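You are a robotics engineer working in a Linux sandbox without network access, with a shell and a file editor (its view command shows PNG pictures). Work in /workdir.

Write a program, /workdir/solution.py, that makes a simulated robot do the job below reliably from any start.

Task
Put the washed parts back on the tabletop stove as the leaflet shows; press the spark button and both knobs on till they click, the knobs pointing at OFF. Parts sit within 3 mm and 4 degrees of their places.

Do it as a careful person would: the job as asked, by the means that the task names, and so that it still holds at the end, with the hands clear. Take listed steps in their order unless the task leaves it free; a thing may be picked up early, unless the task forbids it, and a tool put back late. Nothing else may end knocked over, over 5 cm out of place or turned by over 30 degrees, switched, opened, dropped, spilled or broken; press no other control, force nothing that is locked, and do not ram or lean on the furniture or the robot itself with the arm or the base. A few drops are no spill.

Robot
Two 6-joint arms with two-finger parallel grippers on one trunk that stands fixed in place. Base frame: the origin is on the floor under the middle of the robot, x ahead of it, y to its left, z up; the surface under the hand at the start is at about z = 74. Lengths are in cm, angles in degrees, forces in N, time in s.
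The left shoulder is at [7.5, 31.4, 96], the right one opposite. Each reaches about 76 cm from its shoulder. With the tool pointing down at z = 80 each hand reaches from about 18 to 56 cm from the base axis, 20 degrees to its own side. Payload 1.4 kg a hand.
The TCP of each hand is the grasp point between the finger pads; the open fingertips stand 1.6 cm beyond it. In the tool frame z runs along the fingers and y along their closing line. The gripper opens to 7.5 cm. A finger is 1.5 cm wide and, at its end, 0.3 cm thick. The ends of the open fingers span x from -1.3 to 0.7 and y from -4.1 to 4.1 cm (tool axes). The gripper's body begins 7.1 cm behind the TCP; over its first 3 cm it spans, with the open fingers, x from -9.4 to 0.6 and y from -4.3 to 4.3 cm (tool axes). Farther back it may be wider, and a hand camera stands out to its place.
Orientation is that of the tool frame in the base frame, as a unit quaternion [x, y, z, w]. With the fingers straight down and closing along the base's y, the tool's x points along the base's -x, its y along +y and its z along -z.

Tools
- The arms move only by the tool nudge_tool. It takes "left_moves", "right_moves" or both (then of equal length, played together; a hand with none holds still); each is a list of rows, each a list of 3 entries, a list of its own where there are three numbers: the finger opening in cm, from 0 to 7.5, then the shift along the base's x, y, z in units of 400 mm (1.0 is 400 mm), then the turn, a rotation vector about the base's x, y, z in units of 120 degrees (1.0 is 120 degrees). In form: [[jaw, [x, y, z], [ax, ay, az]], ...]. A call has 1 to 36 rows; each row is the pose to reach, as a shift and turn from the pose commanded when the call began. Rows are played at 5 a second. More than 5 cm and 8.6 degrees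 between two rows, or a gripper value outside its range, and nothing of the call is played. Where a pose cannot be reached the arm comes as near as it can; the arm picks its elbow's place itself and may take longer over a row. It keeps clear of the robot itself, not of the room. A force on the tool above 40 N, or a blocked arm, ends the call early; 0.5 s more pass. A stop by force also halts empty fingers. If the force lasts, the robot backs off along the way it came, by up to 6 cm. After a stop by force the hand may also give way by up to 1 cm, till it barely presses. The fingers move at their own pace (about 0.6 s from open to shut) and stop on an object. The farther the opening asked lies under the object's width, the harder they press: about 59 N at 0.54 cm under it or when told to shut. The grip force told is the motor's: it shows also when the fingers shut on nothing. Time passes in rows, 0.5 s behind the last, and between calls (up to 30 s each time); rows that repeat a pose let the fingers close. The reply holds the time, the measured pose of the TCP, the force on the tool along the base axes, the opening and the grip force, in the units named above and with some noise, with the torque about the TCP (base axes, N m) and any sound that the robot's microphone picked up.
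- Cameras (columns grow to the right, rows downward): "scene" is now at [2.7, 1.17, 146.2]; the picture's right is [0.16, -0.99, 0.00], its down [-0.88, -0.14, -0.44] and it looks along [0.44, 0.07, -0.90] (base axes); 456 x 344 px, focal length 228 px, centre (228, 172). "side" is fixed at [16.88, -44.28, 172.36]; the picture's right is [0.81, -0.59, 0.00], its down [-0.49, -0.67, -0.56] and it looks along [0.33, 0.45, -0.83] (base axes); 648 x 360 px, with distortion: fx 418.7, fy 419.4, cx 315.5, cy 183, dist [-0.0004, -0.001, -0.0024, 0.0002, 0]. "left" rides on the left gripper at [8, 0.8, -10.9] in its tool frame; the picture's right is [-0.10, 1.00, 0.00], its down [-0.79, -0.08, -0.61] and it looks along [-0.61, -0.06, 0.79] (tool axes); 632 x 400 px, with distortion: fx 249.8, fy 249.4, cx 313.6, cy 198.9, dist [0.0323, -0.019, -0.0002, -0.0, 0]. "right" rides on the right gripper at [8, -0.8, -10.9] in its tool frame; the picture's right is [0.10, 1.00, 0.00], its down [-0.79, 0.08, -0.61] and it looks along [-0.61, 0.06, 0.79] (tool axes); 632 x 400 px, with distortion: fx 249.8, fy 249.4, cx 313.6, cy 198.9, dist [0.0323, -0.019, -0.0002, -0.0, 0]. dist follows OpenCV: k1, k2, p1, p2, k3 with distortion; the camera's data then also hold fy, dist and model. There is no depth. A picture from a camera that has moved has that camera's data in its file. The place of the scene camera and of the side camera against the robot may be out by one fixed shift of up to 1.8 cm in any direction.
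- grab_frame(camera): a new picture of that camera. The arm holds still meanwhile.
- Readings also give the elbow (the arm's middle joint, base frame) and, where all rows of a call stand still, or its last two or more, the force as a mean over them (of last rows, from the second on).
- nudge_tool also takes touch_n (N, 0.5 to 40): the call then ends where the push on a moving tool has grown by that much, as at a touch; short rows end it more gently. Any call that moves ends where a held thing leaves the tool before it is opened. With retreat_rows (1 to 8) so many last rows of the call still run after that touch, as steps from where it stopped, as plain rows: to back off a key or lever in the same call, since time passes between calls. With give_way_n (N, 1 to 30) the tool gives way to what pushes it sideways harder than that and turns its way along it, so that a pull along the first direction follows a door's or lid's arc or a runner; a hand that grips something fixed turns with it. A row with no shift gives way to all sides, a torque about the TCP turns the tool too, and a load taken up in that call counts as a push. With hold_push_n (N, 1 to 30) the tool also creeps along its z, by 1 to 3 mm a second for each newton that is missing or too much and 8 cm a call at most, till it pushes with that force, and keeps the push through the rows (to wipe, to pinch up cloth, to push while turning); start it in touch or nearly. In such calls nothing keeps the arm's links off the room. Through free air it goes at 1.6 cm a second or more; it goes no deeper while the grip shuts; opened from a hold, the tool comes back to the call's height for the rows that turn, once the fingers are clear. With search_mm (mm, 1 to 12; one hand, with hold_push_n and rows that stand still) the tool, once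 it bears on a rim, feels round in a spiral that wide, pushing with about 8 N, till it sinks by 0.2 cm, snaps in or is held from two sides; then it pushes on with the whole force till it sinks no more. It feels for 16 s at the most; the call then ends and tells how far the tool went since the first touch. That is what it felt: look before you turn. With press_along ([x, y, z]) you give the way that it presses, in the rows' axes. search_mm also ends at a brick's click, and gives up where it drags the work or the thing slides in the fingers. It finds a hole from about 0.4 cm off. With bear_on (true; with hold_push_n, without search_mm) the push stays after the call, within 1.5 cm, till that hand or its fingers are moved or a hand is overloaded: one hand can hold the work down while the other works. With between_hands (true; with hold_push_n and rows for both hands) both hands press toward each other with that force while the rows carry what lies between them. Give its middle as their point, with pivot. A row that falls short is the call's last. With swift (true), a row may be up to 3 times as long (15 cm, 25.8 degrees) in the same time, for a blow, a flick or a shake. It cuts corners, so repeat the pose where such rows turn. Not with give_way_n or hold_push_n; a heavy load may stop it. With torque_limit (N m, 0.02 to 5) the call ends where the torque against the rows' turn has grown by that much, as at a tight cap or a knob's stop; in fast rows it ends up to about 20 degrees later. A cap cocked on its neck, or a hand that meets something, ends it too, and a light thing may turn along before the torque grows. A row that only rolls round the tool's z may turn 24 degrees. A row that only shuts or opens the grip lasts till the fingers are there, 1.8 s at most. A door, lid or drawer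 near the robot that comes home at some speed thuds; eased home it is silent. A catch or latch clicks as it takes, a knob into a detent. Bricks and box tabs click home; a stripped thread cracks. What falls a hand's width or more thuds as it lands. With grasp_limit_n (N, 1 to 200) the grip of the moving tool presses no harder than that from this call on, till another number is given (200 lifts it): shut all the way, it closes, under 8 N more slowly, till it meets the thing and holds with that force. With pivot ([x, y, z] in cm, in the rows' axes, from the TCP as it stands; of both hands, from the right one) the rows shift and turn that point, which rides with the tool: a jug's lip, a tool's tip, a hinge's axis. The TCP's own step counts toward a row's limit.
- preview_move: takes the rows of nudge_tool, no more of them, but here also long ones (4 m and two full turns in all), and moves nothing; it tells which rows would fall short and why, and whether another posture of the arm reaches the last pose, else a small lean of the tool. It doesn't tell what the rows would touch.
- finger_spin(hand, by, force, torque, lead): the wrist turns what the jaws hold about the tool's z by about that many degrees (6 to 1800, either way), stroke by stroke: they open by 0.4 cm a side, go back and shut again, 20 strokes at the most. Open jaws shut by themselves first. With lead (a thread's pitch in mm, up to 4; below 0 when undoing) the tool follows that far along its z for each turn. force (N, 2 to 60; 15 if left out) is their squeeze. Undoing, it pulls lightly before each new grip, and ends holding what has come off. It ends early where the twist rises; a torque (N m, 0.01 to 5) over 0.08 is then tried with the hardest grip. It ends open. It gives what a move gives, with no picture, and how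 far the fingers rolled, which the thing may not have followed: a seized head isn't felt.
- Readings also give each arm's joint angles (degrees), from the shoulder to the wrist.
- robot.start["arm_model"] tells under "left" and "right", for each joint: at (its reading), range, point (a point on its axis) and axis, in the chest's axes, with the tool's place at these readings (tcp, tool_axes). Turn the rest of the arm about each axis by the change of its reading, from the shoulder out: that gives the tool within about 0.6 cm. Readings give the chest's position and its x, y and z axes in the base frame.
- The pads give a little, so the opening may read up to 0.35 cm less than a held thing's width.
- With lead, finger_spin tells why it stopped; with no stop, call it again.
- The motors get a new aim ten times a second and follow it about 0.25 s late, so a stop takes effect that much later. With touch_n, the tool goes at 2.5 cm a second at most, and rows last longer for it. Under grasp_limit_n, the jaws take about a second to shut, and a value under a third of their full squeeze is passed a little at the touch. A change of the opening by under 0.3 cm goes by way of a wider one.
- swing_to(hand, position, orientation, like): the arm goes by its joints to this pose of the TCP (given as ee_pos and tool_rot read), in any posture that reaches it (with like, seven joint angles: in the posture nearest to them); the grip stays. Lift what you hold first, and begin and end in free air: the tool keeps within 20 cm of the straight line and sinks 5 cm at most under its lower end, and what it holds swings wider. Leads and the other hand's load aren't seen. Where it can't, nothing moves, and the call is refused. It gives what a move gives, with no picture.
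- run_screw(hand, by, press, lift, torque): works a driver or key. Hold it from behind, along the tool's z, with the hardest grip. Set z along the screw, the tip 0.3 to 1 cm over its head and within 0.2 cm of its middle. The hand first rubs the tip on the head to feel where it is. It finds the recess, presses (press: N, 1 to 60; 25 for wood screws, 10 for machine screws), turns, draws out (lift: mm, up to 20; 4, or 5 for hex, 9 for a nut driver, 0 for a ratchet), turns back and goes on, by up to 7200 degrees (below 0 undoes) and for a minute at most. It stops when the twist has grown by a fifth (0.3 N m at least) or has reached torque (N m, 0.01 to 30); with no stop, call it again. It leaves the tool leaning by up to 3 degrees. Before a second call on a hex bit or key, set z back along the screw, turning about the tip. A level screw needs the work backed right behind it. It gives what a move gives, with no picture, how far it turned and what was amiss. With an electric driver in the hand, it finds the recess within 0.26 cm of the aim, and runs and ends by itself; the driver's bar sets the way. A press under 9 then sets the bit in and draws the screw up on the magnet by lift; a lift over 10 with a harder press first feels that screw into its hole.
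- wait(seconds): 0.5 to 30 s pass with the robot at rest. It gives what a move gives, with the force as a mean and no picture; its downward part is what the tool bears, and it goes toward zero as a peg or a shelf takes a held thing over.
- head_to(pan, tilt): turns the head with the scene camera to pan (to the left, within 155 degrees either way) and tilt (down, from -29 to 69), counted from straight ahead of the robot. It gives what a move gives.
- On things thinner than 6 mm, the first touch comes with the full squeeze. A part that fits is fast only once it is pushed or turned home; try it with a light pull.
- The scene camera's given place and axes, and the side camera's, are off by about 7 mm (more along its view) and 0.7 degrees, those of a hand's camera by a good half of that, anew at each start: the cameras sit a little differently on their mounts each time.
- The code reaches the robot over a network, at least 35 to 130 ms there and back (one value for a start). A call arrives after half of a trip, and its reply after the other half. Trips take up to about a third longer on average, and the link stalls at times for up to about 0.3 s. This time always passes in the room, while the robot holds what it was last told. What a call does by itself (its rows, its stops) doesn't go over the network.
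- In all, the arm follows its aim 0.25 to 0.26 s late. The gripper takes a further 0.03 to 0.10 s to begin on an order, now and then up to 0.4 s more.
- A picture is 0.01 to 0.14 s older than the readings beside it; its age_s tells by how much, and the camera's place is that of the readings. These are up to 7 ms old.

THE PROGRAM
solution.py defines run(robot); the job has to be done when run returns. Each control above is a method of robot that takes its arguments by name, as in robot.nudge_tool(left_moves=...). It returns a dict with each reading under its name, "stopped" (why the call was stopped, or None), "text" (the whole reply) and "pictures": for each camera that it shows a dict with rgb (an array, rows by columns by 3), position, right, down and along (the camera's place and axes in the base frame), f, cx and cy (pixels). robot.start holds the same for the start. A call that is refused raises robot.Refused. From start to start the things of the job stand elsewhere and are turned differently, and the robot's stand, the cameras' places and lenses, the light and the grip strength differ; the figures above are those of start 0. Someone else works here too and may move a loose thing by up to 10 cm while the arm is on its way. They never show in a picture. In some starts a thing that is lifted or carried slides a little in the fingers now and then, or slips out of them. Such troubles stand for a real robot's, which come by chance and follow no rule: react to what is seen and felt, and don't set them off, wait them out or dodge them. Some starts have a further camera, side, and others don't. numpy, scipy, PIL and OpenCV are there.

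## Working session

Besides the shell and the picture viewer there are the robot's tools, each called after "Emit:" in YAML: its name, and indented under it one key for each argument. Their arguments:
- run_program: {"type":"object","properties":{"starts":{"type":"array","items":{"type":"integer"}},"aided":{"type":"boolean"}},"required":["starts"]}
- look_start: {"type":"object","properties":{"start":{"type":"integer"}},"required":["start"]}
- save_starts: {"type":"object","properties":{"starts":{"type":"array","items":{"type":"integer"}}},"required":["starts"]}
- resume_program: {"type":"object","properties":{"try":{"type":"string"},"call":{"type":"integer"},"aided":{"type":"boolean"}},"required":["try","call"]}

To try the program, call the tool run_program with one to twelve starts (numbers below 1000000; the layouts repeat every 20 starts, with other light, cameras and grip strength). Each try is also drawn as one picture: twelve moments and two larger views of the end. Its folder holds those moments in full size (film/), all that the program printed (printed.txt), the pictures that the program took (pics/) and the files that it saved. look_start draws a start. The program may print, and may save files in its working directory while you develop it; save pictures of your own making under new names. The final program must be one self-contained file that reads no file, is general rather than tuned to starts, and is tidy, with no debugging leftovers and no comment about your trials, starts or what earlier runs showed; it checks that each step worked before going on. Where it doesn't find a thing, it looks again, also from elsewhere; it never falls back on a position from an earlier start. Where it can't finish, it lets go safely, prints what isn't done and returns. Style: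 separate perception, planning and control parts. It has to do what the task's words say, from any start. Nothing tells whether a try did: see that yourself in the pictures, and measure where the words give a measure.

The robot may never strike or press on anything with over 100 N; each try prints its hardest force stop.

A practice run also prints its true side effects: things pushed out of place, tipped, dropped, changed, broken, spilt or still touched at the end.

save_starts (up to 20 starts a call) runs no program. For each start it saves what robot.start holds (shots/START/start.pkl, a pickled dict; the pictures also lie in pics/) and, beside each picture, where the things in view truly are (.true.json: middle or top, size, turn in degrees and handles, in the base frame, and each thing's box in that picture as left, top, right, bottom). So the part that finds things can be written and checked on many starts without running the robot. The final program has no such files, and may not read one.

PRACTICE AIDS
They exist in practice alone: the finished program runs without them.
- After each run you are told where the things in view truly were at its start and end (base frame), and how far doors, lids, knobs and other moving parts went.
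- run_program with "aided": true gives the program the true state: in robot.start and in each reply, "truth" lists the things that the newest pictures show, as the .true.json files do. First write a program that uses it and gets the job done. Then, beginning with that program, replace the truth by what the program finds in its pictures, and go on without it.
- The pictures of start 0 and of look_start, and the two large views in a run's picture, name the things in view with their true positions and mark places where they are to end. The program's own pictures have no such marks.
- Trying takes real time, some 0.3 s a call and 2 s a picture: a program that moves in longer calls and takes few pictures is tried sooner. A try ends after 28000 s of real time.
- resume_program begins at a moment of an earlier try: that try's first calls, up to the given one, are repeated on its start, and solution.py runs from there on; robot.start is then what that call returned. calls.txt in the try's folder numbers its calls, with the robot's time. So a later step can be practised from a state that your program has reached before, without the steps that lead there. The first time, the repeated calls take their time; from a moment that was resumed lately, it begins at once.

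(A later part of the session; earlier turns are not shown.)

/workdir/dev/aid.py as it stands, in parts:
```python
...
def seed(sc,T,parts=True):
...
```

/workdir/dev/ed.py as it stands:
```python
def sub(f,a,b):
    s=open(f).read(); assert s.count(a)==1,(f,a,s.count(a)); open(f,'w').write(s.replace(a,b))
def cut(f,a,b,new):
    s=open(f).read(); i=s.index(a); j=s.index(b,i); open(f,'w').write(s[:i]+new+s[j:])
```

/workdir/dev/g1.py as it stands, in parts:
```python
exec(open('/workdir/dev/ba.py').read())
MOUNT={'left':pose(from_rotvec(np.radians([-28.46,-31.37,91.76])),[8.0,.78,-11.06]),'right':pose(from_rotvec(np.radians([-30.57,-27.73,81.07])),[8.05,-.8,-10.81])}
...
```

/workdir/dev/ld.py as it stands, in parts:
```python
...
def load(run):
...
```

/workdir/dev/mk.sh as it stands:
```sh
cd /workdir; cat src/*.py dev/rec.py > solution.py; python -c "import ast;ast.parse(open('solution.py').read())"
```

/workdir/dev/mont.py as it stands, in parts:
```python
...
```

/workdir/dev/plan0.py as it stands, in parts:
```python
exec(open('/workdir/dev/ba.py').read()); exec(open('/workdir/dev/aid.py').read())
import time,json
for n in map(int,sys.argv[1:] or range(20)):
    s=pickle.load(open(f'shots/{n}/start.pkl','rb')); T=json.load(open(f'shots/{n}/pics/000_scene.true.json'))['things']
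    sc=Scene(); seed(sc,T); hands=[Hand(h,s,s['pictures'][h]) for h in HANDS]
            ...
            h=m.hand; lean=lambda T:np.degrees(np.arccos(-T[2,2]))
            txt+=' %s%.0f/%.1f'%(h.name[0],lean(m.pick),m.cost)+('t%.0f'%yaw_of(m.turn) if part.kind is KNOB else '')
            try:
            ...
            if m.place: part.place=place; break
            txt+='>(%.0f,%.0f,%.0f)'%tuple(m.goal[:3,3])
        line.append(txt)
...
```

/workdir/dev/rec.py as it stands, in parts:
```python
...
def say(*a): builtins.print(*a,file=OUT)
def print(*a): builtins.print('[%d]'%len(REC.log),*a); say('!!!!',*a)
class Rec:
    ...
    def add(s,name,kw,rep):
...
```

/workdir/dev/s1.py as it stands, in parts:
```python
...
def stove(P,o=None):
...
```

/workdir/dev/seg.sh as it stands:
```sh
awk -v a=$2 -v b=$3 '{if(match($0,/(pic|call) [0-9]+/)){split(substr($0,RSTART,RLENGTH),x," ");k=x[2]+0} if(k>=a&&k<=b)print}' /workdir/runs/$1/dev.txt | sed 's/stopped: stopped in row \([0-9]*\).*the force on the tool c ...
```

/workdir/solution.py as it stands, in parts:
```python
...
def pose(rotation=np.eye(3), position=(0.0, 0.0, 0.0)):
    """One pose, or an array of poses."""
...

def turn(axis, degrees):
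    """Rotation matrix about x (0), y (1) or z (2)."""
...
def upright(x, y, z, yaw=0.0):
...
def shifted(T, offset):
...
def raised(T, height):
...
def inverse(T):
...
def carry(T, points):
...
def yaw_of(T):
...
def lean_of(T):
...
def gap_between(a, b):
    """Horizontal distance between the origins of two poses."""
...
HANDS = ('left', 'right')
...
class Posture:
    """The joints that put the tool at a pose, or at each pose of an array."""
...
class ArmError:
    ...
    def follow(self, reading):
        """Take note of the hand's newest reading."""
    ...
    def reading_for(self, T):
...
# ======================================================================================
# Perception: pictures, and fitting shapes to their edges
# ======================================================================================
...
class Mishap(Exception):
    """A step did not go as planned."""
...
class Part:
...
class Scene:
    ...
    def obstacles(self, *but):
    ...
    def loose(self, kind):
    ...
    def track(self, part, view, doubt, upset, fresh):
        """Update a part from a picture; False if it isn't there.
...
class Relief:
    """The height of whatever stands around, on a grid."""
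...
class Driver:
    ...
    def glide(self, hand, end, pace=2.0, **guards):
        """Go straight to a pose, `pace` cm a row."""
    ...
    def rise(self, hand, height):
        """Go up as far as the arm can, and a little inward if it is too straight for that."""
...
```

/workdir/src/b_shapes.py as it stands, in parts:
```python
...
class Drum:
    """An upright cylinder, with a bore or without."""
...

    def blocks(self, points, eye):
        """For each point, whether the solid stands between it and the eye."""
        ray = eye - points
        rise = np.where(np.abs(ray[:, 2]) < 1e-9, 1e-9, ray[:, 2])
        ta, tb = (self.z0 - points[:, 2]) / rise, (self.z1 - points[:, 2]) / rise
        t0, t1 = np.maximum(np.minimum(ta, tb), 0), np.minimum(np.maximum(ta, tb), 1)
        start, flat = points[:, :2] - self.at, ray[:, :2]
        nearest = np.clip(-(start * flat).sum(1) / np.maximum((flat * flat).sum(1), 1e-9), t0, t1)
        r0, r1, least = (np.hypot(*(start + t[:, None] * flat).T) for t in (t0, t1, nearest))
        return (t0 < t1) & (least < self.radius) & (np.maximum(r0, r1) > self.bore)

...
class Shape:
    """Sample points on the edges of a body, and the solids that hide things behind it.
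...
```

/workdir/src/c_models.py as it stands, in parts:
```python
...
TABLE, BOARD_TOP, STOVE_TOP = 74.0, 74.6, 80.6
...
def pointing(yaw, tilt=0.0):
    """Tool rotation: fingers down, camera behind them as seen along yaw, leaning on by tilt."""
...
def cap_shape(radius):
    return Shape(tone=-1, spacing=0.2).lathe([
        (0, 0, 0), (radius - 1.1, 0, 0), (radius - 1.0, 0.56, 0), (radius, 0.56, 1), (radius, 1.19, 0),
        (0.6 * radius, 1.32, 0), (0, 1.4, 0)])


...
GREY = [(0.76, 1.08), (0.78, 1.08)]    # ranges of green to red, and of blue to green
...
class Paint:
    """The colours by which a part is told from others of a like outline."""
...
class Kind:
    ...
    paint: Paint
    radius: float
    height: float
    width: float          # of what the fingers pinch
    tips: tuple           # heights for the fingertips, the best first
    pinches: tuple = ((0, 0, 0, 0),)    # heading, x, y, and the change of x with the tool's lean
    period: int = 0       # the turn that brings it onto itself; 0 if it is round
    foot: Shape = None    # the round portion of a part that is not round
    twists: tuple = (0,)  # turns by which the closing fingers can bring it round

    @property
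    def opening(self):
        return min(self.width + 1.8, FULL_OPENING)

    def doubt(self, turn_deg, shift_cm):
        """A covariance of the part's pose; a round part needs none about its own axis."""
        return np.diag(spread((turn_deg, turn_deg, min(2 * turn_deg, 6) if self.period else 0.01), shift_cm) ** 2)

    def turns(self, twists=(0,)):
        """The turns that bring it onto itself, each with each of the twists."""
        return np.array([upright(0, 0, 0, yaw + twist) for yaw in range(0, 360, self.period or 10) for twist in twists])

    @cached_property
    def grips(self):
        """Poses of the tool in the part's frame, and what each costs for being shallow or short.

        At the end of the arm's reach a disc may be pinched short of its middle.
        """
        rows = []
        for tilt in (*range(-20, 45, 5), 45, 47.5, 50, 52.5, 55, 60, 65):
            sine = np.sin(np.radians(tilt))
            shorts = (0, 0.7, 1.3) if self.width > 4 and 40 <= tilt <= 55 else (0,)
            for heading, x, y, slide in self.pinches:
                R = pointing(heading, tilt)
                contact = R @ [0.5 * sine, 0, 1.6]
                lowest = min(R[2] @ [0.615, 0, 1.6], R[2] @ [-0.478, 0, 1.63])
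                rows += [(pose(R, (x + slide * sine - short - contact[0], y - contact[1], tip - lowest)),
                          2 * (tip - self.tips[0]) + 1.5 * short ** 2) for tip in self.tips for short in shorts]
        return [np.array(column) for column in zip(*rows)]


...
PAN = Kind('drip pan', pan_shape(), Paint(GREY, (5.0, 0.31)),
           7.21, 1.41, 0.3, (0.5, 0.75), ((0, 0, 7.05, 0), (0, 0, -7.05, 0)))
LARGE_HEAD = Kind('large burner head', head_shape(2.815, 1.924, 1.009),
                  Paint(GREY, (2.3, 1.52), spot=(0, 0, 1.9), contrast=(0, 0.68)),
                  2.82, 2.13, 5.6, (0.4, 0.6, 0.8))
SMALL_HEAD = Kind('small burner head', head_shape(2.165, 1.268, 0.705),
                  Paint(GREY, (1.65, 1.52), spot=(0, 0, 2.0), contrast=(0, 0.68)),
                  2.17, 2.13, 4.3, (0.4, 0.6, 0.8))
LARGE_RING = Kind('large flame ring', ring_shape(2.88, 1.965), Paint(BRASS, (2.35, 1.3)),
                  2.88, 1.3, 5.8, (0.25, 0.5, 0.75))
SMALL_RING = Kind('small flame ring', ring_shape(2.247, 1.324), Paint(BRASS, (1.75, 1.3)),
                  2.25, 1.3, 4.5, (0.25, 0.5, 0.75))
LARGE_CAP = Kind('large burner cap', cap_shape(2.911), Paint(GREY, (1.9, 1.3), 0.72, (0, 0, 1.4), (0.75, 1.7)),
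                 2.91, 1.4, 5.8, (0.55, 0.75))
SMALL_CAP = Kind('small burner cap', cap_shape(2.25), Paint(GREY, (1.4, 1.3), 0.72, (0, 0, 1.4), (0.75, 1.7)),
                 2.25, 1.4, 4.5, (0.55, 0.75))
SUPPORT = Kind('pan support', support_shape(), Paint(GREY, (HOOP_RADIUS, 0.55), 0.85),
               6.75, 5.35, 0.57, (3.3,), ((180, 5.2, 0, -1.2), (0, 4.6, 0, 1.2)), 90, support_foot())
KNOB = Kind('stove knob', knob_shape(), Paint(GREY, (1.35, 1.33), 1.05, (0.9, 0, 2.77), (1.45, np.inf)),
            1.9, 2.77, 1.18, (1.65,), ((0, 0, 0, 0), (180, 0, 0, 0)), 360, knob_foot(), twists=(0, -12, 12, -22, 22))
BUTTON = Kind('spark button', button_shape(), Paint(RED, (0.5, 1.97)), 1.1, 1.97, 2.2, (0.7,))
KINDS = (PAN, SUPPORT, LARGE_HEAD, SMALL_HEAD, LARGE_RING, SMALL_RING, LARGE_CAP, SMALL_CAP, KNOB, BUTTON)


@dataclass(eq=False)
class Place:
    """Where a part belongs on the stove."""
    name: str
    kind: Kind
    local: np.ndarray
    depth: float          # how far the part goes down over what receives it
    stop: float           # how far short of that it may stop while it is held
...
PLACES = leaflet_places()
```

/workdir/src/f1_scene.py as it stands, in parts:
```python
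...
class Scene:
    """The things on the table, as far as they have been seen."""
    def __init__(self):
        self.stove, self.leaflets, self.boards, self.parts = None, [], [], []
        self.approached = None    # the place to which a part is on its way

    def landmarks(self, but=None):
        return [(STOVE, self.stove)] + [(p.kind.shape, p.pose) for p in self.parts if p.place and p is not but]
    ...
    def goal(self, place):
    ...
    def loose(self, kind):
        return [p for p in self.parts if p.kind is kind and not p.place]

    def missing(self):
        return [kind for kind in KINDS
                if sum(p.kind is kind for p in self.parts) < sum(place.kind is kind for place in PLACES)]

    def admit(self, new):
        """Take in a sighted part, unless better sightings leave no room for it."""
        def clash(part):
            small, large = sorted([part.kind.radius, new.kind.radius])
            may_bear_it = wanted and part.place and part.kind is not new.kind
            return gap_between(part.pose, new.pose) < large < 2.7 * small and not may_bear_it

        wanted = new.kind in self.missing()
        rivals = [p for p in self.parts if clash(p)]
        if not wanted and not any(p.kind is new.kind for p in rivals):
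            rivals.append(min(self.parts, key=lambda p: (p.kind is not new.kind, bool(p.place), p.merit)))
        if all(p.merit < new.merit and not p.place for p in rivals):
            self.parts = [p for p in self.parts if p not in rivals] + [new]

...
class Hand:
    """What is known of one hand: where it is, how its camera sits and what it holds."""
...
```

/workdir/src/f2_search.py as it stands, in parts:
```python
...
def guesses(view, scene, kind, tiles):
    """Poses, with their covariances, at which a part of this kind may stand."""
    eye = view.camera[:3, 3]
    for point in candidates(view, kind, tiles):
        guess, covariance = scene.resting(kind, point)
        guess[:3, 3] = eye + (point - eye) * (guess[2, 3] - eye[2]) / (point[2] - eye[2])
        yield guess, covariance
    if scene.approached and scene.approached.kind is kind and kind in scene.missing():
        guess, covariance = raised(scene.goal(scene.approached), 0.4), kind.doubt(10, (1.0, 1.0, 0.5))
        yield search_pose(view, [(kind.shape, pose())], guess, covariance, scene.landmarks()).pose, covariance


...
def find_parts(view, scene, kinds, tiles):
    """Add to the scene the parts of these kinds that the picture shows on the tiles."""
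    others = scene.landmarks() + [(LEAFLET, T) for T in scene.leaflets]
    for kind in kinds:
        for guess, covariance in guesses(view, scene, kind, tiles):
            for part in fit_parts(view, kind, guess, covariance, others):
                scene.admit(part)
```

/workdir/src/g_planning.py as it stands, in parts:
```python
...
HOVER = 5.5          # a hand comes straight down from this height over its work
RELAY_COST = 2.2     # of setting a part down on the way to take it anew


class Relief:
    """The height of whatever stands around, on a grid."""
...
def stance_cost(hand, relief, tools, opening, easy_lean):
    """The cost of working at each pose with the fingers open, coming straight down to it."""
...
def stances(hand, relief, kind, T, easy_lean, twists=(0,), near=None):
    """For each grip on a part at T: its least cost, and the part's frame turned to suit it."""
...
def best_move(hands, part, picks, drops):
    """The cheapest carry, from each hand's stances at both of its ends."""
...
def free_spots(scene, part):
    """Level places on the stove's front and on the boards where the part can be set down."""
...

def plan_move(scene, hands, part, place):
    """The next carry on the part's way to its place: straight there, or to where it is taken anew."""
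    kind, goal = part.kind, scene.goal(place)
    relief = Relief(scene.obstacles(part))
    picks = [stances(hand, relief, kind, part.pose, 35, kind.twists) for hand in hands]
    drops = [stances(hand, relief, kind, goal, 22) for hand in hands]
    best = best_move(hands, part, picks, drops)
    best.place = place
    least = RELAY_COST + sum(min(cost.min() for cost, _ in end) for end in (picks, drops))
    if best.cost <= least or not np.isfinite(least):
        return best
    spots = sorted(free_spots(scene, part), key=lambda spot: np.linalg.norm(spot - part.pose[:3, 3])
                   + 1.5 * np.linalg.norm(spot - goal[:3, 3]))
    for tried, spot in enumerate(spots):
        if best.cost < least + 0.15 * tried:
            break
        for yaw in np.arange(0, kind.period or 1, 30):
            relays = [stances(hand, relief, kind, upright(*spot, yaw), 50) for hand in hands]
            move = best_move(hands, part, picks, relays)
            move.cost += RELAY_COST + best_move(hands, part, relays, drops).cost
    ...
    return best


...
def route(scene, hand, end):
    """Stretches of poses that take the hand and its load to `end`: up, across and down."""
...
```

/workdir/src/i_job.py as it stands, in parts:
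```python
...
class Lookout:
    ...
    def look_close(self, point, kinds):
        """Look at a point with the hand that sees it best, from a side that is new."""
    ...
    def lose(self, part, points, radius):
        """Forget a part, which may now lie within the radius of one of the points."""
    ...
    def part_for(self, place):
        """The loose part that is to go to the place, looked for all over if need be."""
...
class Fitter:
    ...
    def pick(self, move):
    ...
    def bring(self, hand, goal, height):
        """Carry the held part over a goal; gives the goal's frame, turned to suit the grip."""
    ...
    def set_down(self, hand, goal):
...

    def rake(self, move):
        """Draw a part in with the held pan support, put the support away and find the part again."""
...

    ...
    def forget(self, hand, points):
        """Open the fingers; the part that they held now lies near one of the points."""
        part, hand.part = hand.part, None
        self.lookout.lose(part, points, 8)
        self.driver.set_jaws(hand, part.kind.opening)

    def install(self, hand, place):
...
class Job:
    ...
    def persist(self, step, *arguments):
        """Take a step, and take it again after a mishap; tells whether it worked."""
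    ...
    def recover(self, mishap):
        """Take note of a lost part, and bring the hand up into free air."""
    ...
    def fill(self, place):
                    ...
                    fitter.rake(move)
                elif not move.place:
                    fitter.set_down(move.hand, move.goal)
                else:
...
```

```bash
cd /workdir; cp solution.py dev/old/solution_028.py; cat > /tmp/e1.py <<'EOF'
exec(open('dev/ed.py').read())
sub('src/b_shapes.py','''    def blocks(self, points, eye):
        hidden = np.zeros(len(points), bool)
''','''    def upended(self, height):
        """The same turned body, of this height, upside down."""
        shape = Shape()
        shape.edges = self.edges * ([1, 1, -1] * 4 + [1] * 6) + height * np.eye(18)[2]
        shape.solids = [Drum(drum.radius, height - drum.z1, height - drum.z0, drum.bore) for drum in self.solids]
        return shape

    def blocks(self, points, eye):
        hidden = np.zeros(len(points), bool)
''')
sub('src/c_models.py','''can bring it round

    @property
    def opening(self):''','''can bring it round
    reverse: 'Kind' = None    # of a disc: the same part the other way up
    upturned: bool = False

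    def add_reverse(self, paint, tips):
        self.reverse = replace(self, name=f'upturned {self.name}', shape=self.shape.upended(self.height),
                               paint=paint, tips=tips, reverse=self, upturned=True)

    @property
    def proper(self):
        return self.reverse if self.upturned else self

    @property
    def opening(self):''')
sub('src/c_models.py',"for tilt in (*range(-20, 45, 5), 45,","for tilt in (*range(-45 if self.upturned else -20, 45, 5), 45,")
sub('src/c_models.py','''KNOB, BUTTON)

''','''KNOB, BUTTON)

LARGE_HEAD.add_reverse(Paint(GREY, (2.3, 2.13)), (0.85, 1.1, 1.35))
SMALL_HEAD.add_reverse(Paint(GREY, (1.65, 2.13)), (0.85, 1.1, 1.35))
LARGE_RING.add_reverse(LARGE_RING.paint, LARGE_RING.tips)
SMALL_RING.add_reverse(SMALL_RING.paint, SMALL_RING.tips)
LARGE_CAP.add_reverse(Paint(GREY, (2.4, 0.84), 0.72), (0.25, 0.4))
SMALL_CAP.add_reverse(Paint(GREY, (1.75, 0.84), 0.72), (0.25, 0.4))

''')
sub('src/f1_scene.py','''        self.approached = None    # the place to which a part is on its way
''','''        self.approached = None    # the place to which a part is on its way
        self.fallen = set()       # the kinds of the parts that may have turned over
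''')
sub('src/f1_scene.py',"if p.kind is kind and not p.place]","if p.kind.proper is kind and not p.place]")
sub('src/f1_scene.py',"if sum(p.kind is kind for p in self.parts) <","if sum(p.kind.proper is kind for p in self.parts) <")
cut('src/f1_scene.py',"            may_bear_it = wanted","        if all(p.merit <",'''            may_bear_it = wanted and part.place and part.kind is not kind
            return gap_between(part.pose, new.pose) < large < 2.7 * small and not may_bear_it

        kind = new.kind.proper
        wanted = kind in self.missing()
        rivals = [p for p in self.parts if clash(p)]
        if not wanted and not any(p.kind.proper is kind for p in rivals):
            rivals.append(min(self.parts, key=lambda p: (p.kind.proper is not kind, bool(p.place), p.merit)))
''')
sub('src/g_planning.py','''def plan_move(scene, hands, part, place):''','''def toppling_stances(scene, hand, relief, part):
    """As stances(), for standing an upturned disc on its edge so that it falls over onto its foot.

    The hand lies nearly level for this, and there is room for that only at the edge of the stove.
    """
    kind, frames = part.kind, []
    spots = [spot for spot in free_spots(scene, part) if spot[2] > BOARD_TOP + 1]
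    for spot, yaw, angle in product(spots, range(-120, 121, 10), TOPPLING_TURNS):
        frame = pose(turn(2, yaw) @ turn(1, -angle))
        cloud = carry(frame, kind.shape.cloud)
        frames.append(shifted(frame, spot + turn(2, yaw)[:, 0] * kind.radius - cloud[cloud[:, 2].argmin()]))
    grips, weakness = kind.grips
    cost = (stance_cost(hand, relief, np.reshape(frames, (-1, 4, 4)) @ grips[:, None], kind.opening, 50)
            + weakness[:, None] + np.resize(max(TOPPLING_TURNS) - np.array(TOPPLING_TURNS), len(frames)) / 5)
    return cost.min(1), np.array(frames)[cost.argmin(1)]


def plan_move(scene, hands, part, place):''')
sub('src/g_planning.py','''    drops = [stances(hand, relief, kind, goal, 22) for hand in hands]
    best = best_move(hands, part, picks, drops)
    best.place = place
''','''    drops = [toppling_stances(scene, hand, relief, part) if kind.upturned else stances(hand, relief, kind, goal, 22)
             for hand in hands]
    best = replace(best_move(hands, part, picks, drops), place=None if kind.upturned else place)
''')
sub('src/g_planning.py','''to take it anew

''','''to take it anew
TOPPLING_TURNS = (115, 120, 125)

''')
EOF
python /tmp/e1.py
cat > dev/u1.py <<'EOF'
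exec(open('/workdir/dev/ba.py').read()); exec(open('/workdir/dev/aid.py').read())
import time,json
for n in map(int,sys.argv[1:] or range(20)):
    s=pickle.load(open(f'shots/{n}/start.pkl','rb')); T=json.load(open(f'shots/{n}/pics/000_scene.true.json'))['things']
    sc=Scene(); seed(sc,T); hands=[Hand(h,s,s['pictures'][h]) for h in HANDS]
    for h in hands: h.error.follow(pose(pointing(0),(25,48 if h.name=='left' else -48,100)))
    print('layout',n,len(sc.parts),sc.stove[:2,3].round(1),round(yaw_of(sc.stove)))
    for place in PLACES[:8]:
        ps=[p for p in sc.parts if p.kind is place.kind and not p.place]
        if not ps: continue
        part=min(ps,key=lambda p:gap_between(p.pose,sc.goal(place))); txt=place.name.replace('burner ','')+':'; t=time.time()
        if part.kind.reverse:
          part.kind=part.kind.reverse
          for k in range(3):
            m=plan_move(sc,hands,part,place)
            if not np.isfinite(m.cost): txt+=' NONE'; break
            h=m.hand; lean=lambda T:np.degrees(np.arccos(-T[2,2]))
            txt+=' %s%.0f/%.1f'%(h.name[0],lean(m.pick),m.cost)
            e=m.goal@m.grip; top=lean_of(m.goal)>90
            try:
                h.width=part.kind.opening
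                route(sc,h,raised(m.pick,HOVER)); h.error.follow(h.error.reading_for(m.pick)); h.width=part.kind.width
                h.part=part; h.hold=inverse(m.grip)
                route(sc,h,raised(e,8 if top else HOVER))
            except Mishap: txt+=' NOROUTE'
            h.error.follow(h.error.reading_for(m.goal@m.grip)); h.part=None; part.pose=m.goal
            txt+='>(%.0f,%.0f,%.0f)'%tuple(m.goal[:3,3])
            if top: txt+=' turn %.0f lean %.0f local %s joints %s'%(lean_of(m.goal),lean(e),carry(inverse(sc.stove),e[:3,3]).round(1),Posture(h.name,e).joints.round()); break
          part.kind=part.kind.reverse; print('   ',txt,'%.1fs'%(time.time()-t),flush=True)
        part.place=place; part.pose=sc.goal(place)
EOF
OMP_NUM_THREADS=1 timeout 550 python dev/u1.py 0 1 2 3 > /tmp/a.txt & OMP_NUM_THREADS=1 timeout 550 python dev/u1.py 4 5 6 7 > /tmp/b.txt; wait; cat /tmp/a.txt /tmp/b.txt
```

```text
layout 0 13 [43.2 12.5] 0
    left large head: l40/6.3>(39,-3,84) turn 115 lean 75 local [ -6.5 -14.7   3.1] joints [-62.  33. 136. -56. 139. -18.] 1.7s
    right small head: r35/9.0>(36,-2,81) r45/5.7>(35,1,83) turn 120 lean 75 local [ -7.6 -14.1   2.5] joints [ 23.  32. 128. -20. 160. -48.] 4.2s
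    left large flame ring: r35/4.2>(38,-3,84) turn 125 lean 80 local [ -7.2 -14.8   2.8] joints [ 64.  35. 134. -46.  18.  32.] 0.8s
    right small flame ring: l40/6.8>(38,-2,83) turn 115 lean 75 local [ -7.  -14.7   2.5] joints [-65.  35. 130. -43. 151. -29.] 1.9s
    left large cap: l0/6.5>(36,27,81) l45/5.1>(38,-2,84) turn 120 lean 75 local [ -7.3 -14.5   2.8] joints [-63.  33. 137. -57. 140. -19.] 1.8s
    right small cap: r40/6.6>(36,-0,83) turn 115 lean 75 local [ -7.3 -14.6   2.2] joints [ 26.  32. 144. -61. 142. -20.] 1.4s
layout 1 13 [40.1 18. ] 0
    left large head: l40/6.4>(36,14,84) turn 115 lean 75 local [-6.5 -4.4  3.1] joints [-58.  18. 151. -27. 161. -50.] 1.5s
    right small head: r40/7.1>(32,7,83) turn 115 lean 75 local [ -7.6 -13.9   2.5] joints [ 34.  34. 131. -42. 152. -30.] 1.9s
    left large flame ring: r40/8.8>(33,4,81) l45/5.3>(35,3,84) turn 120 lean 75 local [ -6.9 -14.7   3. ] joints [-65.  27. 145. -49. 151. -29.] 3.8s
    right small flame ring: l40/7.0>(35,3,83) turn 115 lean 75 local [ -7.  -14.8   2.5] joints [-63.  29. 152. -66. 141. -19.] 2.5s
    left large cap: l0/6.7>(33,32,81) l45/5.3>(35,3,84) turn 120 lean 75 local [ -7.3 -14.5   2.8] joints [-66.  27. 146. -50. 152. -30.] 1.8s
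    right small cap: r40/6.3>(34,5,83) turn 115 lean 75 local [ -7.3 -14.5   2.3] joints [ 47.  33. 150. -78. 103.  -3.] 0.9s
layout 2 13 [45.1  3. ] 0
    left large head: l40/6.4>(41,-2,84) turn 115 lean 75 local [-6.5 -4.9  3.1] joints [-59.  34. 135. -57. 136. -16.] 1.2s
    right small head: r40/9.3>(38,-12,81) r45/6.0>(41,8,83) turn 115 lean 70 local [-6.8  4.9  2.6] joints [ 63.  38. 118. -35.  42.  24.] 3.0s
    left large flame ring: r0/6.7>(38,-12,81) r45/5.3>(40,-1,84) turn 120 lean 75 local [-6.9 -4.7  3. ] joints [ 52.  31. 147. -71.  59.   9.] 3.0s
    right small flame ring: l40/6.3>(38,15,83) turn 115 lean 75 local [-7.6 14.   2.5] joints [  3.  24. 138.  -6.  16.  66.] 0.9s
    left large cap: l0/6.7>(38,18,81) l45/5.3>(40,-2,84) turn 120 lean 75 local [-7.3 -4.8  2.8] joints [-62.  35. 129. -45. 149. -26.] 1.6s
    right small cap: r0/6.9>(38,-12,81) r45/5.5>(38,-10,83) turn 120 lean 75 local [ -7.3 -14.6   2.2] joints [  7.  27. 144. -38. 157. -40.] 1.8s
layout 3 13 [45.1 18. ] 0
    left large head: l40/6.6>(41,14,84) turn 115 lean 75 local [-6.5 -4.4  3.1] joints [-49.  24. 147. -44. 155. -34.] 1.2s
    right small head: r50/10.3>(38,4,81) l45/5.9>(40,3,83) turn 120 lean 75 local [ -7.  -14.5   2.5] joints [-57.  32. 141. -56. 144. -22.] 3.8s
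    left large flame ring: r40/6.2>(39,6,84) turn 115 lean 75 local [ -7.  -13.8   3.1] joints [ 37.  34. 137. -63. 122. -10.] 1.7s
    right small flame ring: l5/7.2>(38,32,81) l45/5.8>(40,2,83) turn 115 lean 70 local [ -7.1 -14.9   2.6] joints [-50.  26. 148. -62. 118. -11.] 2.4s
    left large cap: l0/6.5>(38,32,81) l45/5.2>(40,3,84) turn 120 lean 75 local [ -7.3 -14.5   2.8] joints [-58.  31. 141. -56. 145. -22.] 1.6s
    right small cap: r30/8.1>(38,4,81) r45/5.6>(38,5,83) turn 120 lean 75 local [ -7.3 -14.6   2.2] joints [ 33.  36. 134. -59. 135. -16.] 2.3s
layout 4 13 [42.3  2.3] 2
    left large head: l40/6.6>(38,-4,84) turn 115 lean 75 local [-6.5 -5.1  3.1] joints [-60.  32. 140. -63. 129. -12.] 2.1s
    right small head: r20/7.6>(35,-12,81) l40/5.6>(38,-12,83) turn 120 lean 80 local [ -7.1 -14.5   2.4] joints [-72.  50. 104. -35. 159. -28.] 3.0s
    left large flame ring: r40/6.4>(38,-2,84) turn 115 lean 75 local [-6.6 -4.7  3.1] joints [ 55.  29. 152. -73.  57.  10.] 1.6s
    right small flame ring: l0/6.5>(34,17,81) l45/5.1>(37,-13,83) turn 120 lean 75 local [ -7.3 -14.8   2.4] joints [-68.  43. 118. -49. 136. -16.] 3.1s
    left large cap: l0/6.8>(34,17,81) l45/5.4>(37,-2,84) turn 120 lean 75 local [-7.3 -4.7  2.8] joints [-68.  36. 118. -13. 161. -50.] 2.0s
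    right small cap: r0/7.1>(35,-12,81) r45/5.7>(35,-11,83) turn 120 lean 75 local [ -7.3 -14.6   2.2] joints [  5.  26. 135.   1. 164. -72.] 2.1s
layout 5 13 [49.6  7.7] -1
    left large head: l30/7.8>(42,22,81) l45/5.3>(45,-7,84) turn 120 lean 75 local [ -6.7 -14.5   3.1] joints [-59.  43. 111. -37. 146. -24.] 2.8s
    right small head: r35/8.4>(42,-7,81) r45/5.3>(43,-4,83) turn 120 lean 75 local [ -7.4 -14.1   2.5] joints [ 18.  33. 139. -59. 140. -19.] 3.1s
    left large flame ring: r15/7.3>(42,-7,81) r45/5.6>(44,-5,84) turn 120 lean 75 local [ -7.  -14.2   3. ] joints [ 25.  31. 147. -72. 114.  -7.] 3.6s
    right small flame ring: l15/7.1>(42,-7,81) r45/5.3>(43,-5,83) turn 120 lean 75 local [ -7.2 -14.3   2.4] joints [ 17.  33. 139. -58. 140. -19.] 3.3s
    left large cap: l0/6.7>(42,22,81) l45/5.3>(44,3,84) turn 120 lean 75 local [-7.3 -4.7  2.8] joints [-54.  35. 128. -42. 150. -28.] 1.7s
    right small cap: r0/7.1>(42,-7,81) r45/5.7>(42,-5,83) turn 120 lean 75 local [ -7.3 -14.6   2.2] joints [ 13.  36. 122. -18. 160. -48.] 1.8s
layout 6 13 [45.1 13. ] 0
    left large head: l40/6.4>(41,8,84) turn 115 lean 75 local [-6.5 -4.9  3.1] joints [-47.  28. 155. -74. 126. -11.] 1.2s
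    right small head: r40/7.6>(37,2,83) turn 115 lean 75 local [ -7.6 -13.9   2.5] joints [ 23.  35. 122. -17. 160. -48.] 1.8s
    left large flame ring: r0/7.1>(38,-2,81) l45/5.3>(40,8,84) turn 120 lean 75 local [-6.9 -4.9  3. ] joints [-52.  28. 150. -65. 139. -18.] 3.1s
    right small flame ring: l40/6.8>(40,8,83) turn 115 lean 75 local [-7.  -4.9  2.5] joints [-55.  29. 144. -51. 151. -29.] 1.7s
    left large cap: l0/6.5>(38,28,81) l45/5.1>(40,8,84) turn 120 lean 75 local [-7.3 -4.8  2.8] joints [-52.  28. 151. -66. 140. -18.] 1.6s
    right small cap: r48/10.3>(38,-2,81) l45/6.0>(39,-2,83) turn 115 lean 70 local [ -7.5 -14.7   2.4] joints [-56.  30. 139. -55. 123. -14.] 2.3s
layout 7 13 [40.  8.] 0
    left large head: l40/6.4>(36,3,84) turn 115 lean 75 local [-6.5 -4.9  3.1] joints [-62.  27. 151. -65. 140. -19.] 1.3s
    right small head: r15/7.3>(32,-6,81) r45/5.6>(32,-4,83) turn 120 lean 75 local [ -7.5 -14.    2.5] joints [ 19.  25. 148. -43. 156. -37.] 2.8s
    left large flame ring: r40/6.1>(33,-4,84) turn 115 lean 75 local [ -7.3 -13.6   3.1] joints [ 20.  24. 147. -42. 156. -36.] 1.3s
    right small flame ring: l0/7.4>(32,22,81) l45/6.0>(34,-8,83) turn 115 lean 70 local [ -7.2 -14.9   2.6] joints [-64.  31. 137. -54. 122. -13.] 2.6s
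    left large cap: l0/7.3>(32,22,81) l45/5.9>(34,-8,84) turn 115 lean 70 local [ -7.1 -14.8   3. ] joints [-60.  29. 141. -58. 109.  -7.] 2.0s
    right small cap: r10/7.5>(32,-6,81) r45/5.7>(33,-5,83) turn 120 lean 75 local [ -7.3 -14.6   2.2] joints [ 18.  26. 147. -41. 157. -39.] 1.9s
```

```bash
cd /workdir; ls runs/028_start1006/pics | grep png | awk -F_ '$1>=335 && $1<=380' | tr '\n' ' '; CROP="(216,130,416,330)" python dev/mont.py runs/028_start1006 2 4 $(ls runs/028_start1006/pics | grep png | awk -F_ '$1>=340 && $1<=376 {print $1}' | head -8)
```

```text
335_right.png 339_right.png 342_right.png 344_right.png 346_right.png 348_right.png 350_right.png 353_right.png 355_right.png 357_right.png 360_right.png 362_right.png 365_right.png 370_right.png 373_right.png 375_right.png 380_left.png 
```

View /workdir/v/a.png

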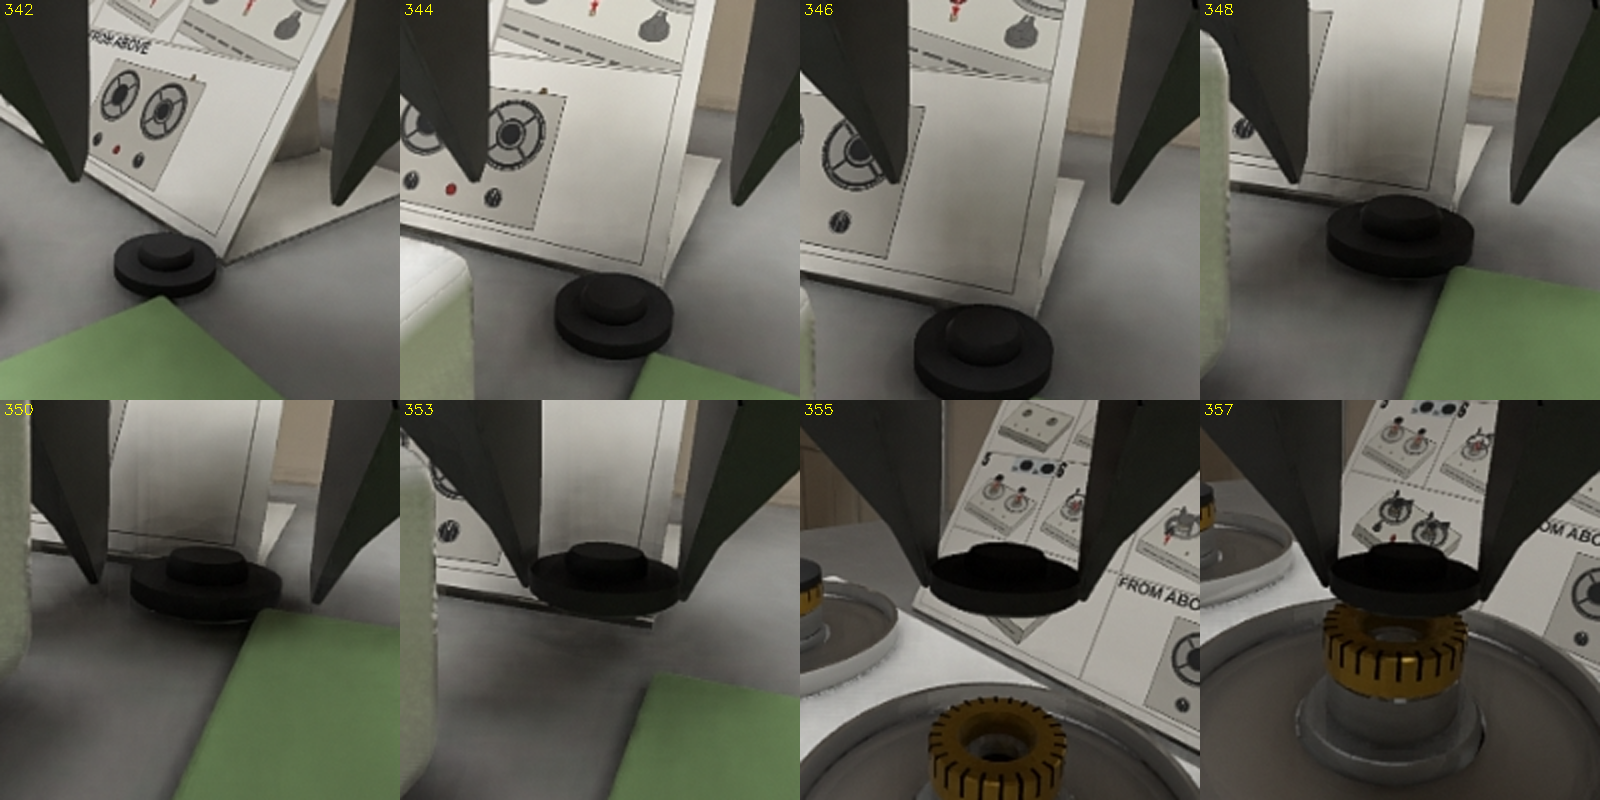

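```bash
cd /workdir; cat > /tmp/e2.py <<'EOF'
exec(open('dev/ed.py').read())
sub('src/i_job.py','''    def rake(self, move):''','''    def topple(self, hand, goal):
        """Stand the held disc on its edge and let it fall over; the stove hides the last of the way."""
        frame = self.bring(hand, goal, STOVE_TOP - TABLE + 2)
        self.driver.glide(hand, raised(frame, 1.0) @ inverse(hand.hold), 1.0)
        self.driver.glide(hand, frame @ inverse(hand.hold), 0.3, touch_n=8)
        self.forget(hand, frame[:3, 3])
        self.driver.rise(hand, STOVE_TOP - TABLE + 2)
        self.lookout.look_close(frame[:3, 3], self.scene.missing())

    def rake(self, move):''')
sub('src/i_job.py','''        self.lookout.lose(part, points, 8)
''','''        self.lookout.lose(part, points, 8)
        self.scene.fallen.add(part.kind.proper)
''')
sub('src/i_job.py','''                elif not move.place:
''','''                elif lean_of(move.goal) > 90:
                    fitter.topple(move.hand, move.goal)
                elif not move.place:
''')
sub('src/f2_search.py','''    for kind in kinds:
        for guess''','''    for kind in [*kinds, *(kind.reverse for kind in kinds if kind.reverse and kind in scene.fallen)]:
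        for guess''')
sub('src/f2_search.py',"scene.approached.kind is kind and kind in scene.missing()","scene.approached.kind is kind.proper and kind.proper in scene.missing()")
sub('src/c_models.py',"(radius - 1.1, 0, 0), (radius - 1.0, 0.56, 0), (radius, 0.56, 1)","(radius - 1.05, 0, 0.3), (radius - 1.02, 0.56, 0.3), (radius, 0.56, 0.3)")
EOF
python /tmp/e2.py
cat > dev/t_flip.py <<'EOF'


# development only: turn each disc over on purpose before it is fitted
import random
RND=random.Random(1); USE_TRUTH=True
def true_kind(kind):
    c=[t for t in (REC.seen or []) if t['name']==kind.proper.name]
    return None if not c else kind.proper.reverse if c[0]['tilt']>90 else kind.proper
_tru=tru
def tru(part):
    return _tru(Part(part.kind.proper,part.pose,None))
if USE_TRUTH:
    _admit2=Scene.admit
    def admit(s,p):
        if p.kind.reverse and true_kind(p.kind) not in (None,p.kind):
            say('     (wrong way up: %s m%.2f at %.1f %.1f)'%(p.kind.name,p.merit,*p.pose[:2,3])); return
        _admit2(s,p)
    Scene.admit=admit
def sightsee(job,kind,n=2):
    part=job.scene.loose(kind)[0]
    for _ in range(n):
        v=job.lookout.look_close(part.pose[:3,3],())
        job.scene.track(part,v,kind.doubt(0.7,(0.5,0.5,0.2)),kind.doubt(3,(0.8,0.8,0.1)),False)
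_fill=Job.fill; _flipped=set()
def fill(job,place):
    kind,sc,fit=place.kind,job.scene,job.fitter
    if kind.reverse and kind not in _flipped:
        _flipped.add(kind); fake=replace(kind,reverse=kind,upturned=True)
        try:
            for _ in range(4):
                part=job.lookout.part_for(place); part.kind=fake
                try:
                    move=plan_move(sc,job.driver.hands,part,place)
                    if not np.isfinite(move.cost): raise Mishap('test: cannot flip')
                    fit.pick(move)
                    if lean_of(move.goal)>90:
                        fit.topple(move.hand,move.goal); break
                    fit.set_down(move.hand,move.goal)
                except Mishap:
                    part.kind=kind; raise
            part=job.lookout.part_for(place); print('test flip:',part.kind.name,tru(part))
            sightsee(job,kind)
            if RND.random()<0.6:
                relief=Relief(sc.obstacles(part)); hands=job.driver.hands; spots=[s for s in free_spots(sc,part) if s[2]<76]; RND.shuffle(spots)
                picks=[stances(h,relief,part.kind,part.pose,35) for h in hands]
                for spot in spots[:20]:
                    move=best_move(hands,part,picks,[stances(h,relief,part.kind,upright(*spot),50) for h in hands])
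                    if move.cost<2:
                        fit.pick(move); fit.set_down(move.hand,move.goal); sightsee(job,kind); break
        except Mishap as e:
            job.recover(e)
            if job.driver.active.part: job.persist(fit.let_go,job.driver.active)
    return _fill(job,place)
Job.fill=fill
del PLACES[8:]
KINDS_ALL=KINDS
_missing=Scene.missing
Scene.missing=lambda s:[k for k in KINDS if sum(p.kind.proper is k for p in s.parts)<(2 if k in (PAN,SUPPORT,KNOB) else 1)]
EOF
sh dev/mk.sh; cat dev/t_flip.py >> solution.py; python -c "import solution"
```

```text
(no output)
```

Emit:
run_program:
  starts: [0,2]
  aided: true

```text
start 0: the program ran to its end; ended at 1275 s after 829 calls; force stops 0; side effects: none; picture: runs/029_start0/film.png
truly, at the start (base frame, cm): tabletop stove middle [43.8, 12.5, 78.3], turned -90.0 degrees; drip pan middle [55.5, 53.6, 75.3], turned -92.0 degrees; pan support middle [36.2, 54.3, 77.3], turned -92.0 degrees; large burner head middle [59.0, 38.8, 75.7], turned -92.0 degrees; large flame ring middle [51.5, -36.5, 75.1], turned 146.0 degrees; large burner cap middle [41.0, 39.4, 75.3], turned -92.0 degrees; drip pan middle [65.3, -30.0, 75.2], turned -91.0 degrees; pan support middle [34.8, -32.9, 77.3], turned 81.0 degrees; small burner head middle [64.4, -13.6, 75.5], turned 126.0 degrees; small flame ring middle [50.0, 39.1, 75.2], turned -92.0 degrees; small burner cap middle [49.8, -26.1, 75.3], turned -145.0 degrees; stove knob middle [33.4, 36.7, 76.0], turned 76.0 degrees; stove knob middle [29.1, -17.6, 76.0], turned -71.0 degrees; spark button middle [49.2, -19.7, 75.6], turned -35.0 degrees; teal draining board middle [45.8, 48.2, 74.3], turned -92.0 degrees; green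 draining board middle [46.1, -22.2, 74.3], turned -90.0 degrees
truly, at the end (base frame, cm): tabletop stove middle [43.8, 12.5, 78.3], turned -90.0 degrees; drip pan middle [47.3, 22.1, 81.3], turned -82.0 degrees; pan support middle [36.3, 54.3, 77.3], turned -92.0 degrees; large burner head middle [47.1, 22.0, 82.5], turned -127.0 degrees; large flame ring middle [47.2, 21.9, 83.6], turned 45.0 degrees; large burner cap middle [47.1, 22.0, 84.4], turned -71.0 degrees; drip pan middle [47.0, 3.0, 81.3], turned -86.0 degrees; pan support middle [34.8, -32.9, 77.3], turned 81.0 degrees; small burner head middle [47.1, 3.0, 82.5], turned 40.0 degrees; small flame ring middle [47.1, 2.9, 83.6], turned -136.0 degrees; small burner cap middle [47.1, 2.9, 84.4], turned -62.0 degrees; stove knob middle [33.4, 36.7, 76.0], turned 76.0 degrees; stove knob middle [29.1, -17.6, 76.0], turned -71.0 degrees; spark button middle [49.2, -19.7, 75.6], turned -35.0 degrees; teal draining board middle [45.9, 48.2, 74.3], turned -92.0 degrees; green draining board middle [46.1, -22.2, 74.3], turned -90.0 degrees
[63] the drip pan has slipped from the fingers; trying again
[136] test flip: upturned large burner head TRUE [34.5, -1.1] y-30.0 t180 z80.6
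[279] test flip: upturned small burner head TRUE [35.6, -2.7] y37.0 t180 z80.6
[324] the upturned small burner head cannot be taken as planned; trying again
[413] test flip: upturned large flame ring TRUE [35.9, -1.3] y-155.0 t180 z80.6
[534] test flip: upturned small flame ring TRUE [35.9, -2.0] y4.0 t180 z80.6
[650] test flip: upturned large burner cap TRUE [36.9, -2.2] y2.0 t180 z80.6
[740] test flip: upturned small burner cap TRUE [36.2, -0.6] y-35.0 t180 z80.6
[755] the upturned small burner cap has slipped from the fingers; trying again
[830] All parts are in their places.

start 2: the program ran to its end; ended at 957 s after 617 calls; force stops 1, the hardest at 40 N; side effects: none; picture: runs/029_start2/film.png
truly, at the start (base frame, cm): tabletop stove middle [45.7, 3.0, 78.3], turned -90.0 degrees; drip pan middle [56.6, 43.4, 75.3], turned -91.0 degrees; pan support middle [37.3, 43.7, 77.3], turned -91.0 degrees; large burner head middle [60.3, 28.6, 75.7], turned -91.0 degrees; large flame ring middle [50.6, -23.2, 75.2], turned -90.0 degrees; large burner cap middle [42.3, 28.9, 75.3], turned -91.0 degrees; drip pan middle [53.8, -42.3, 75.3], turned -76.0 degrees; pan support middle [36.3, -37.9, 77.3], turned -90.0 degrees; small burner head middle [69.5, -27.7, 75.1], turned 7.0 degrees; small flame ring middle [51.3, 28.8, 75.2], turned -91.0 degrees; small burner cap middle [40.6, -26.8, 75.3], turned 33.0 degrees; stove knob middle [30.5, 26.3, 76.0], turned 70.0 degrees; stove knob middle [29.3, -20.7, 76.0], turned -30.0 degrees; spark button middle [46.1, -30.4, 75.6], turned -90.0 degrees; teal draining board middle [47.0, 37.8, 74.3], turned -91.0 degrees; green draining board middle [46.1, -32.2, 74.3], turned -90.0 degrees
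truly, at the end (base frame, cm): tabletop stove middle [45.7, 3.0, 78.3], turned -90.0 degrees; drip pan middle [49.0, 12.6, 81.3], turned -156.0 degrees; pan support middle [37.3, 43.7, 77.3], turned -91.0 degrees; large burner head middle [49.0, 12.5, 82.5], turned 125.0 degrees; large flame ring middle [49.0, 12.5, 83.6], turned 18.0 degrees; large burner cap middle [49.0, 12.5, 84.4], turned -27.0 degrees; drip pan middle [49.0, -6.5, 81.3], turned -50.0 degrees; pan support middle [36.3, -37.9, 77.3], turned -90.0 degrees; small burner head middle [48.9, -6.5, 82.5], turned 82.0 degrees; small flame ring middle [48.9, -6.5, 83.6], turned -64.0 degrees; small burner cap middle [48.9, -6.6, 84.4], turned -167.0 degrees; stove knob middle [30.5, 26.3, 76.0], turned 70.0 degrees; stove knob middle [29.3, -20.7, 76.0], turned -30.0 degrees; spark button middle [46.1, -30.4, 75.6], turned -90.0 degrees; teal draining board middle [47.0, 37.8, 74.3], turned -91.0 degrees; green draining board middle [46.1, -32.2, 74.3], turned -90.0 degrees
[98] test flip: upturned large burner head TRUE [36.7, -10.8] y2.0 t180 z80.6
[101] the left hand did not get through; trying again
[186] test flip: upturned small burner head TRUE [35.8, 7.3] y-120.0 t180 z80.6
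[203] the upturned small burner head has slipped from the fingers; trying again
[291] test flip: upturned large flame ring TRUE [37.4, -11.8] y114.0 t180 z80.6
[358] test flip: upturned small flame ring TRUE [37.4, 18.0] y-88.0 t180 z80.6
[442] test flip: upturned large burner cap TRUE [38.0, -2.0] y16.0 t180 z80.6
[543] test flip: upturned small burner cap TRUE [38.4, -11.9] y48.0 t180 z80.6
[618] All parts are in their places.
```

```bash
cd /workdir; sh dev/seg.sh 029_start2 66 108; python dev/mont.py runs/029_start2 0.6 4 $(ls runs/029_start2/pics | grep png | awk -F_ '$1>=78 && $1<=108 {print $1}' | tail -12)
```

```text
pic 67 r 0.89/836 | drip pan 0.89,0.89/1274 [ 0.0  0.0 -0.0 |-0.00 -0.00  0.01] at 48.28 -5.44 86.18 l0.2 y-0.0 TRUE [49.0, -6.7] y-49.0 t0 z86.2 
pic 69 r 0.91/818 | drip pan 0.90,0.90/1274 [-0.0 -0.0  0.0 |-0.00 -0.00  0.00] at 48.31 -5.42 82.05 l0.2 y-0.2 TRUE [49.0, -6.7] y-50.0 t0 z82.0 
   call 71 right {'touch_n': 8} F [-0.4, -0.5, 2.2] w 0.31 
pic 72 r 0.93/826 | drip pan 0.80,0.80/1133 [ 0.2 -0.0  0.0 | 0.00  0.00  0.02] at 48.22 -5.23 80.58 l0.1 y-0.2 TRUE [49.0, -6.5] y-50.0 t0 z80.6 
     misfit 0.01 -0.02 0.1
   jaws 2.1 -> 2.11
pic 75 r 0.91/1324 | drip pan 0.83,0.83/1124 [-0.1 -0.2  0.0 |-0.04 -0.01 -0.01] at 48.20 -5.24 80.59 l0.2 y0.0 TRUE [49.0, -6.5] y-50.0 t0 z80.6 
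     misfit 0.04 -0.01 0.2
== left large burner head left cost 6.3 lean 40 twist 110 from [59.6 29.9 74.4] [ 39.5 -11.2  83.7]
pic 78 l 0.76/500 | rner head 0.91,0.91/737 [ 0.2  0.7 -0.0 | 0.04  0.03  0.21] at 59.64 29.95 74.59 l1.2 y-0.0 TRUE [60.3, 28.6] y-91.0 t0 z74.6 
pic 80 l 0.67/160 | rner head 0.87,0.87/850 [ 0.2  0.4 -0.0 |-0.01  0.02  0.02] at 59.63 29.97 74.61 l1.7 y-0.0 TRUE [60.3, 28.6] y-91.0 t0 z74.6 
   call 81 left {'touch_n': 10} F [2.2, 0.8, 0.9] w 7.39 
pic 82 l 0.00/0 | rner head 0.86,0.86/990 [ 0.4  0.3 -0.0 |-0.02  0.01  0.07] at 59.60 29.98 74.68 l2.1 y-0.0 TRUE [60.3, 28.6] y-91.0 t0 z74.6 
   jaws 0.0 -> 5.49
pic 86 l 0.77/108 | rner head 0.88,0.88/926 [ 0.6  0.4 -0.0 |-0.01  0.06 -0.02] at 59.55 30.02 76.63 l2.9 y110.0 TRUE [60.2, 28.6] y-91.0 t0 z76.5 
pic 89 l 0.87/325 | rner head 0.84,0.84/922 [ 0.4 -0.2 -1.0 | 0.02 -0.04  0.00] at 39.81 -11.07 92.42 l114.8 y-22.6 TRUE [39.6, -11.9] y24.0 t113 z88.1 
   call 91 left {'touch_n': 8} F [-0.4, -0.6, 0.1] w 5.49 
   LOSE large burner head [ 39.8 -11.1  92.4] 8
   jaws 7.3999999999999995 -> 7.4
pic 95 l 0.79/1425
     admit upturned large burner head m0.93 at 35.9 -9.6 80.5 l0 TRUE [36.7, -10.8] y2.0 t180 z80.6
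   LOSE upturned large burner head [35.9 -9.6 80.5] 4
pic 97 l 0.78/1481
     admit stove knob m1.51 at 28.6 -19.5 74.5 l0 TRUE [29.3, -20.7] y-30.0 t0 z74.6
     admit upturned large burner head m1.37 at 36.0 -9.6 80.4 l1 TRUE [36.7, -10.8] y2.0 t180 z80.6
!!!! test flip: upturned large burner head TRUE [36.7, -10.8] y2.0 t180 z80.6
pic 99 l 0.96/733 | rner head 0.84,0.89/338 [ 0.1 -0.4  0.0 |-0.23  0.01 -0.57] at 35.73 -9.64 79.87 l0.8 y0.0 TRUE [36.7, -10.8] y2.0 t180 z80.6 
   call 100 left {} F [-2.2, 2.4, -1.1] w 7.4 stopped: stopped in row 20 (left hand): the force on the tool passed its limit at 40 heard None
!!!! the left hand did not get through; trying again
== left large burner head right cost 5.5 lean 44 twist -60 from [35.7 -9.6 79.9] [39.7  9.  84.1]
pic 106 r 0.92/2573 | rner head 0.99,0.99/218 [-0.1  0.1 -0.0 | 0.17  0.20 -0.16] at 35.90 -9.45 79.71 l0.8 y0.0 TRUE [36.7, -10.8] y2.0 t180 z80.6 
pic 108 r 0.92/2337 | rner head 0.99,0.99/299 [ 0.5  0.2  0.0 | 0.01  0.01  0.18] at 35.91 -9.44 79.89 l0.5 y0.0 TRUE [36.7, -10.8] y2.0 t180 z80.6 
```

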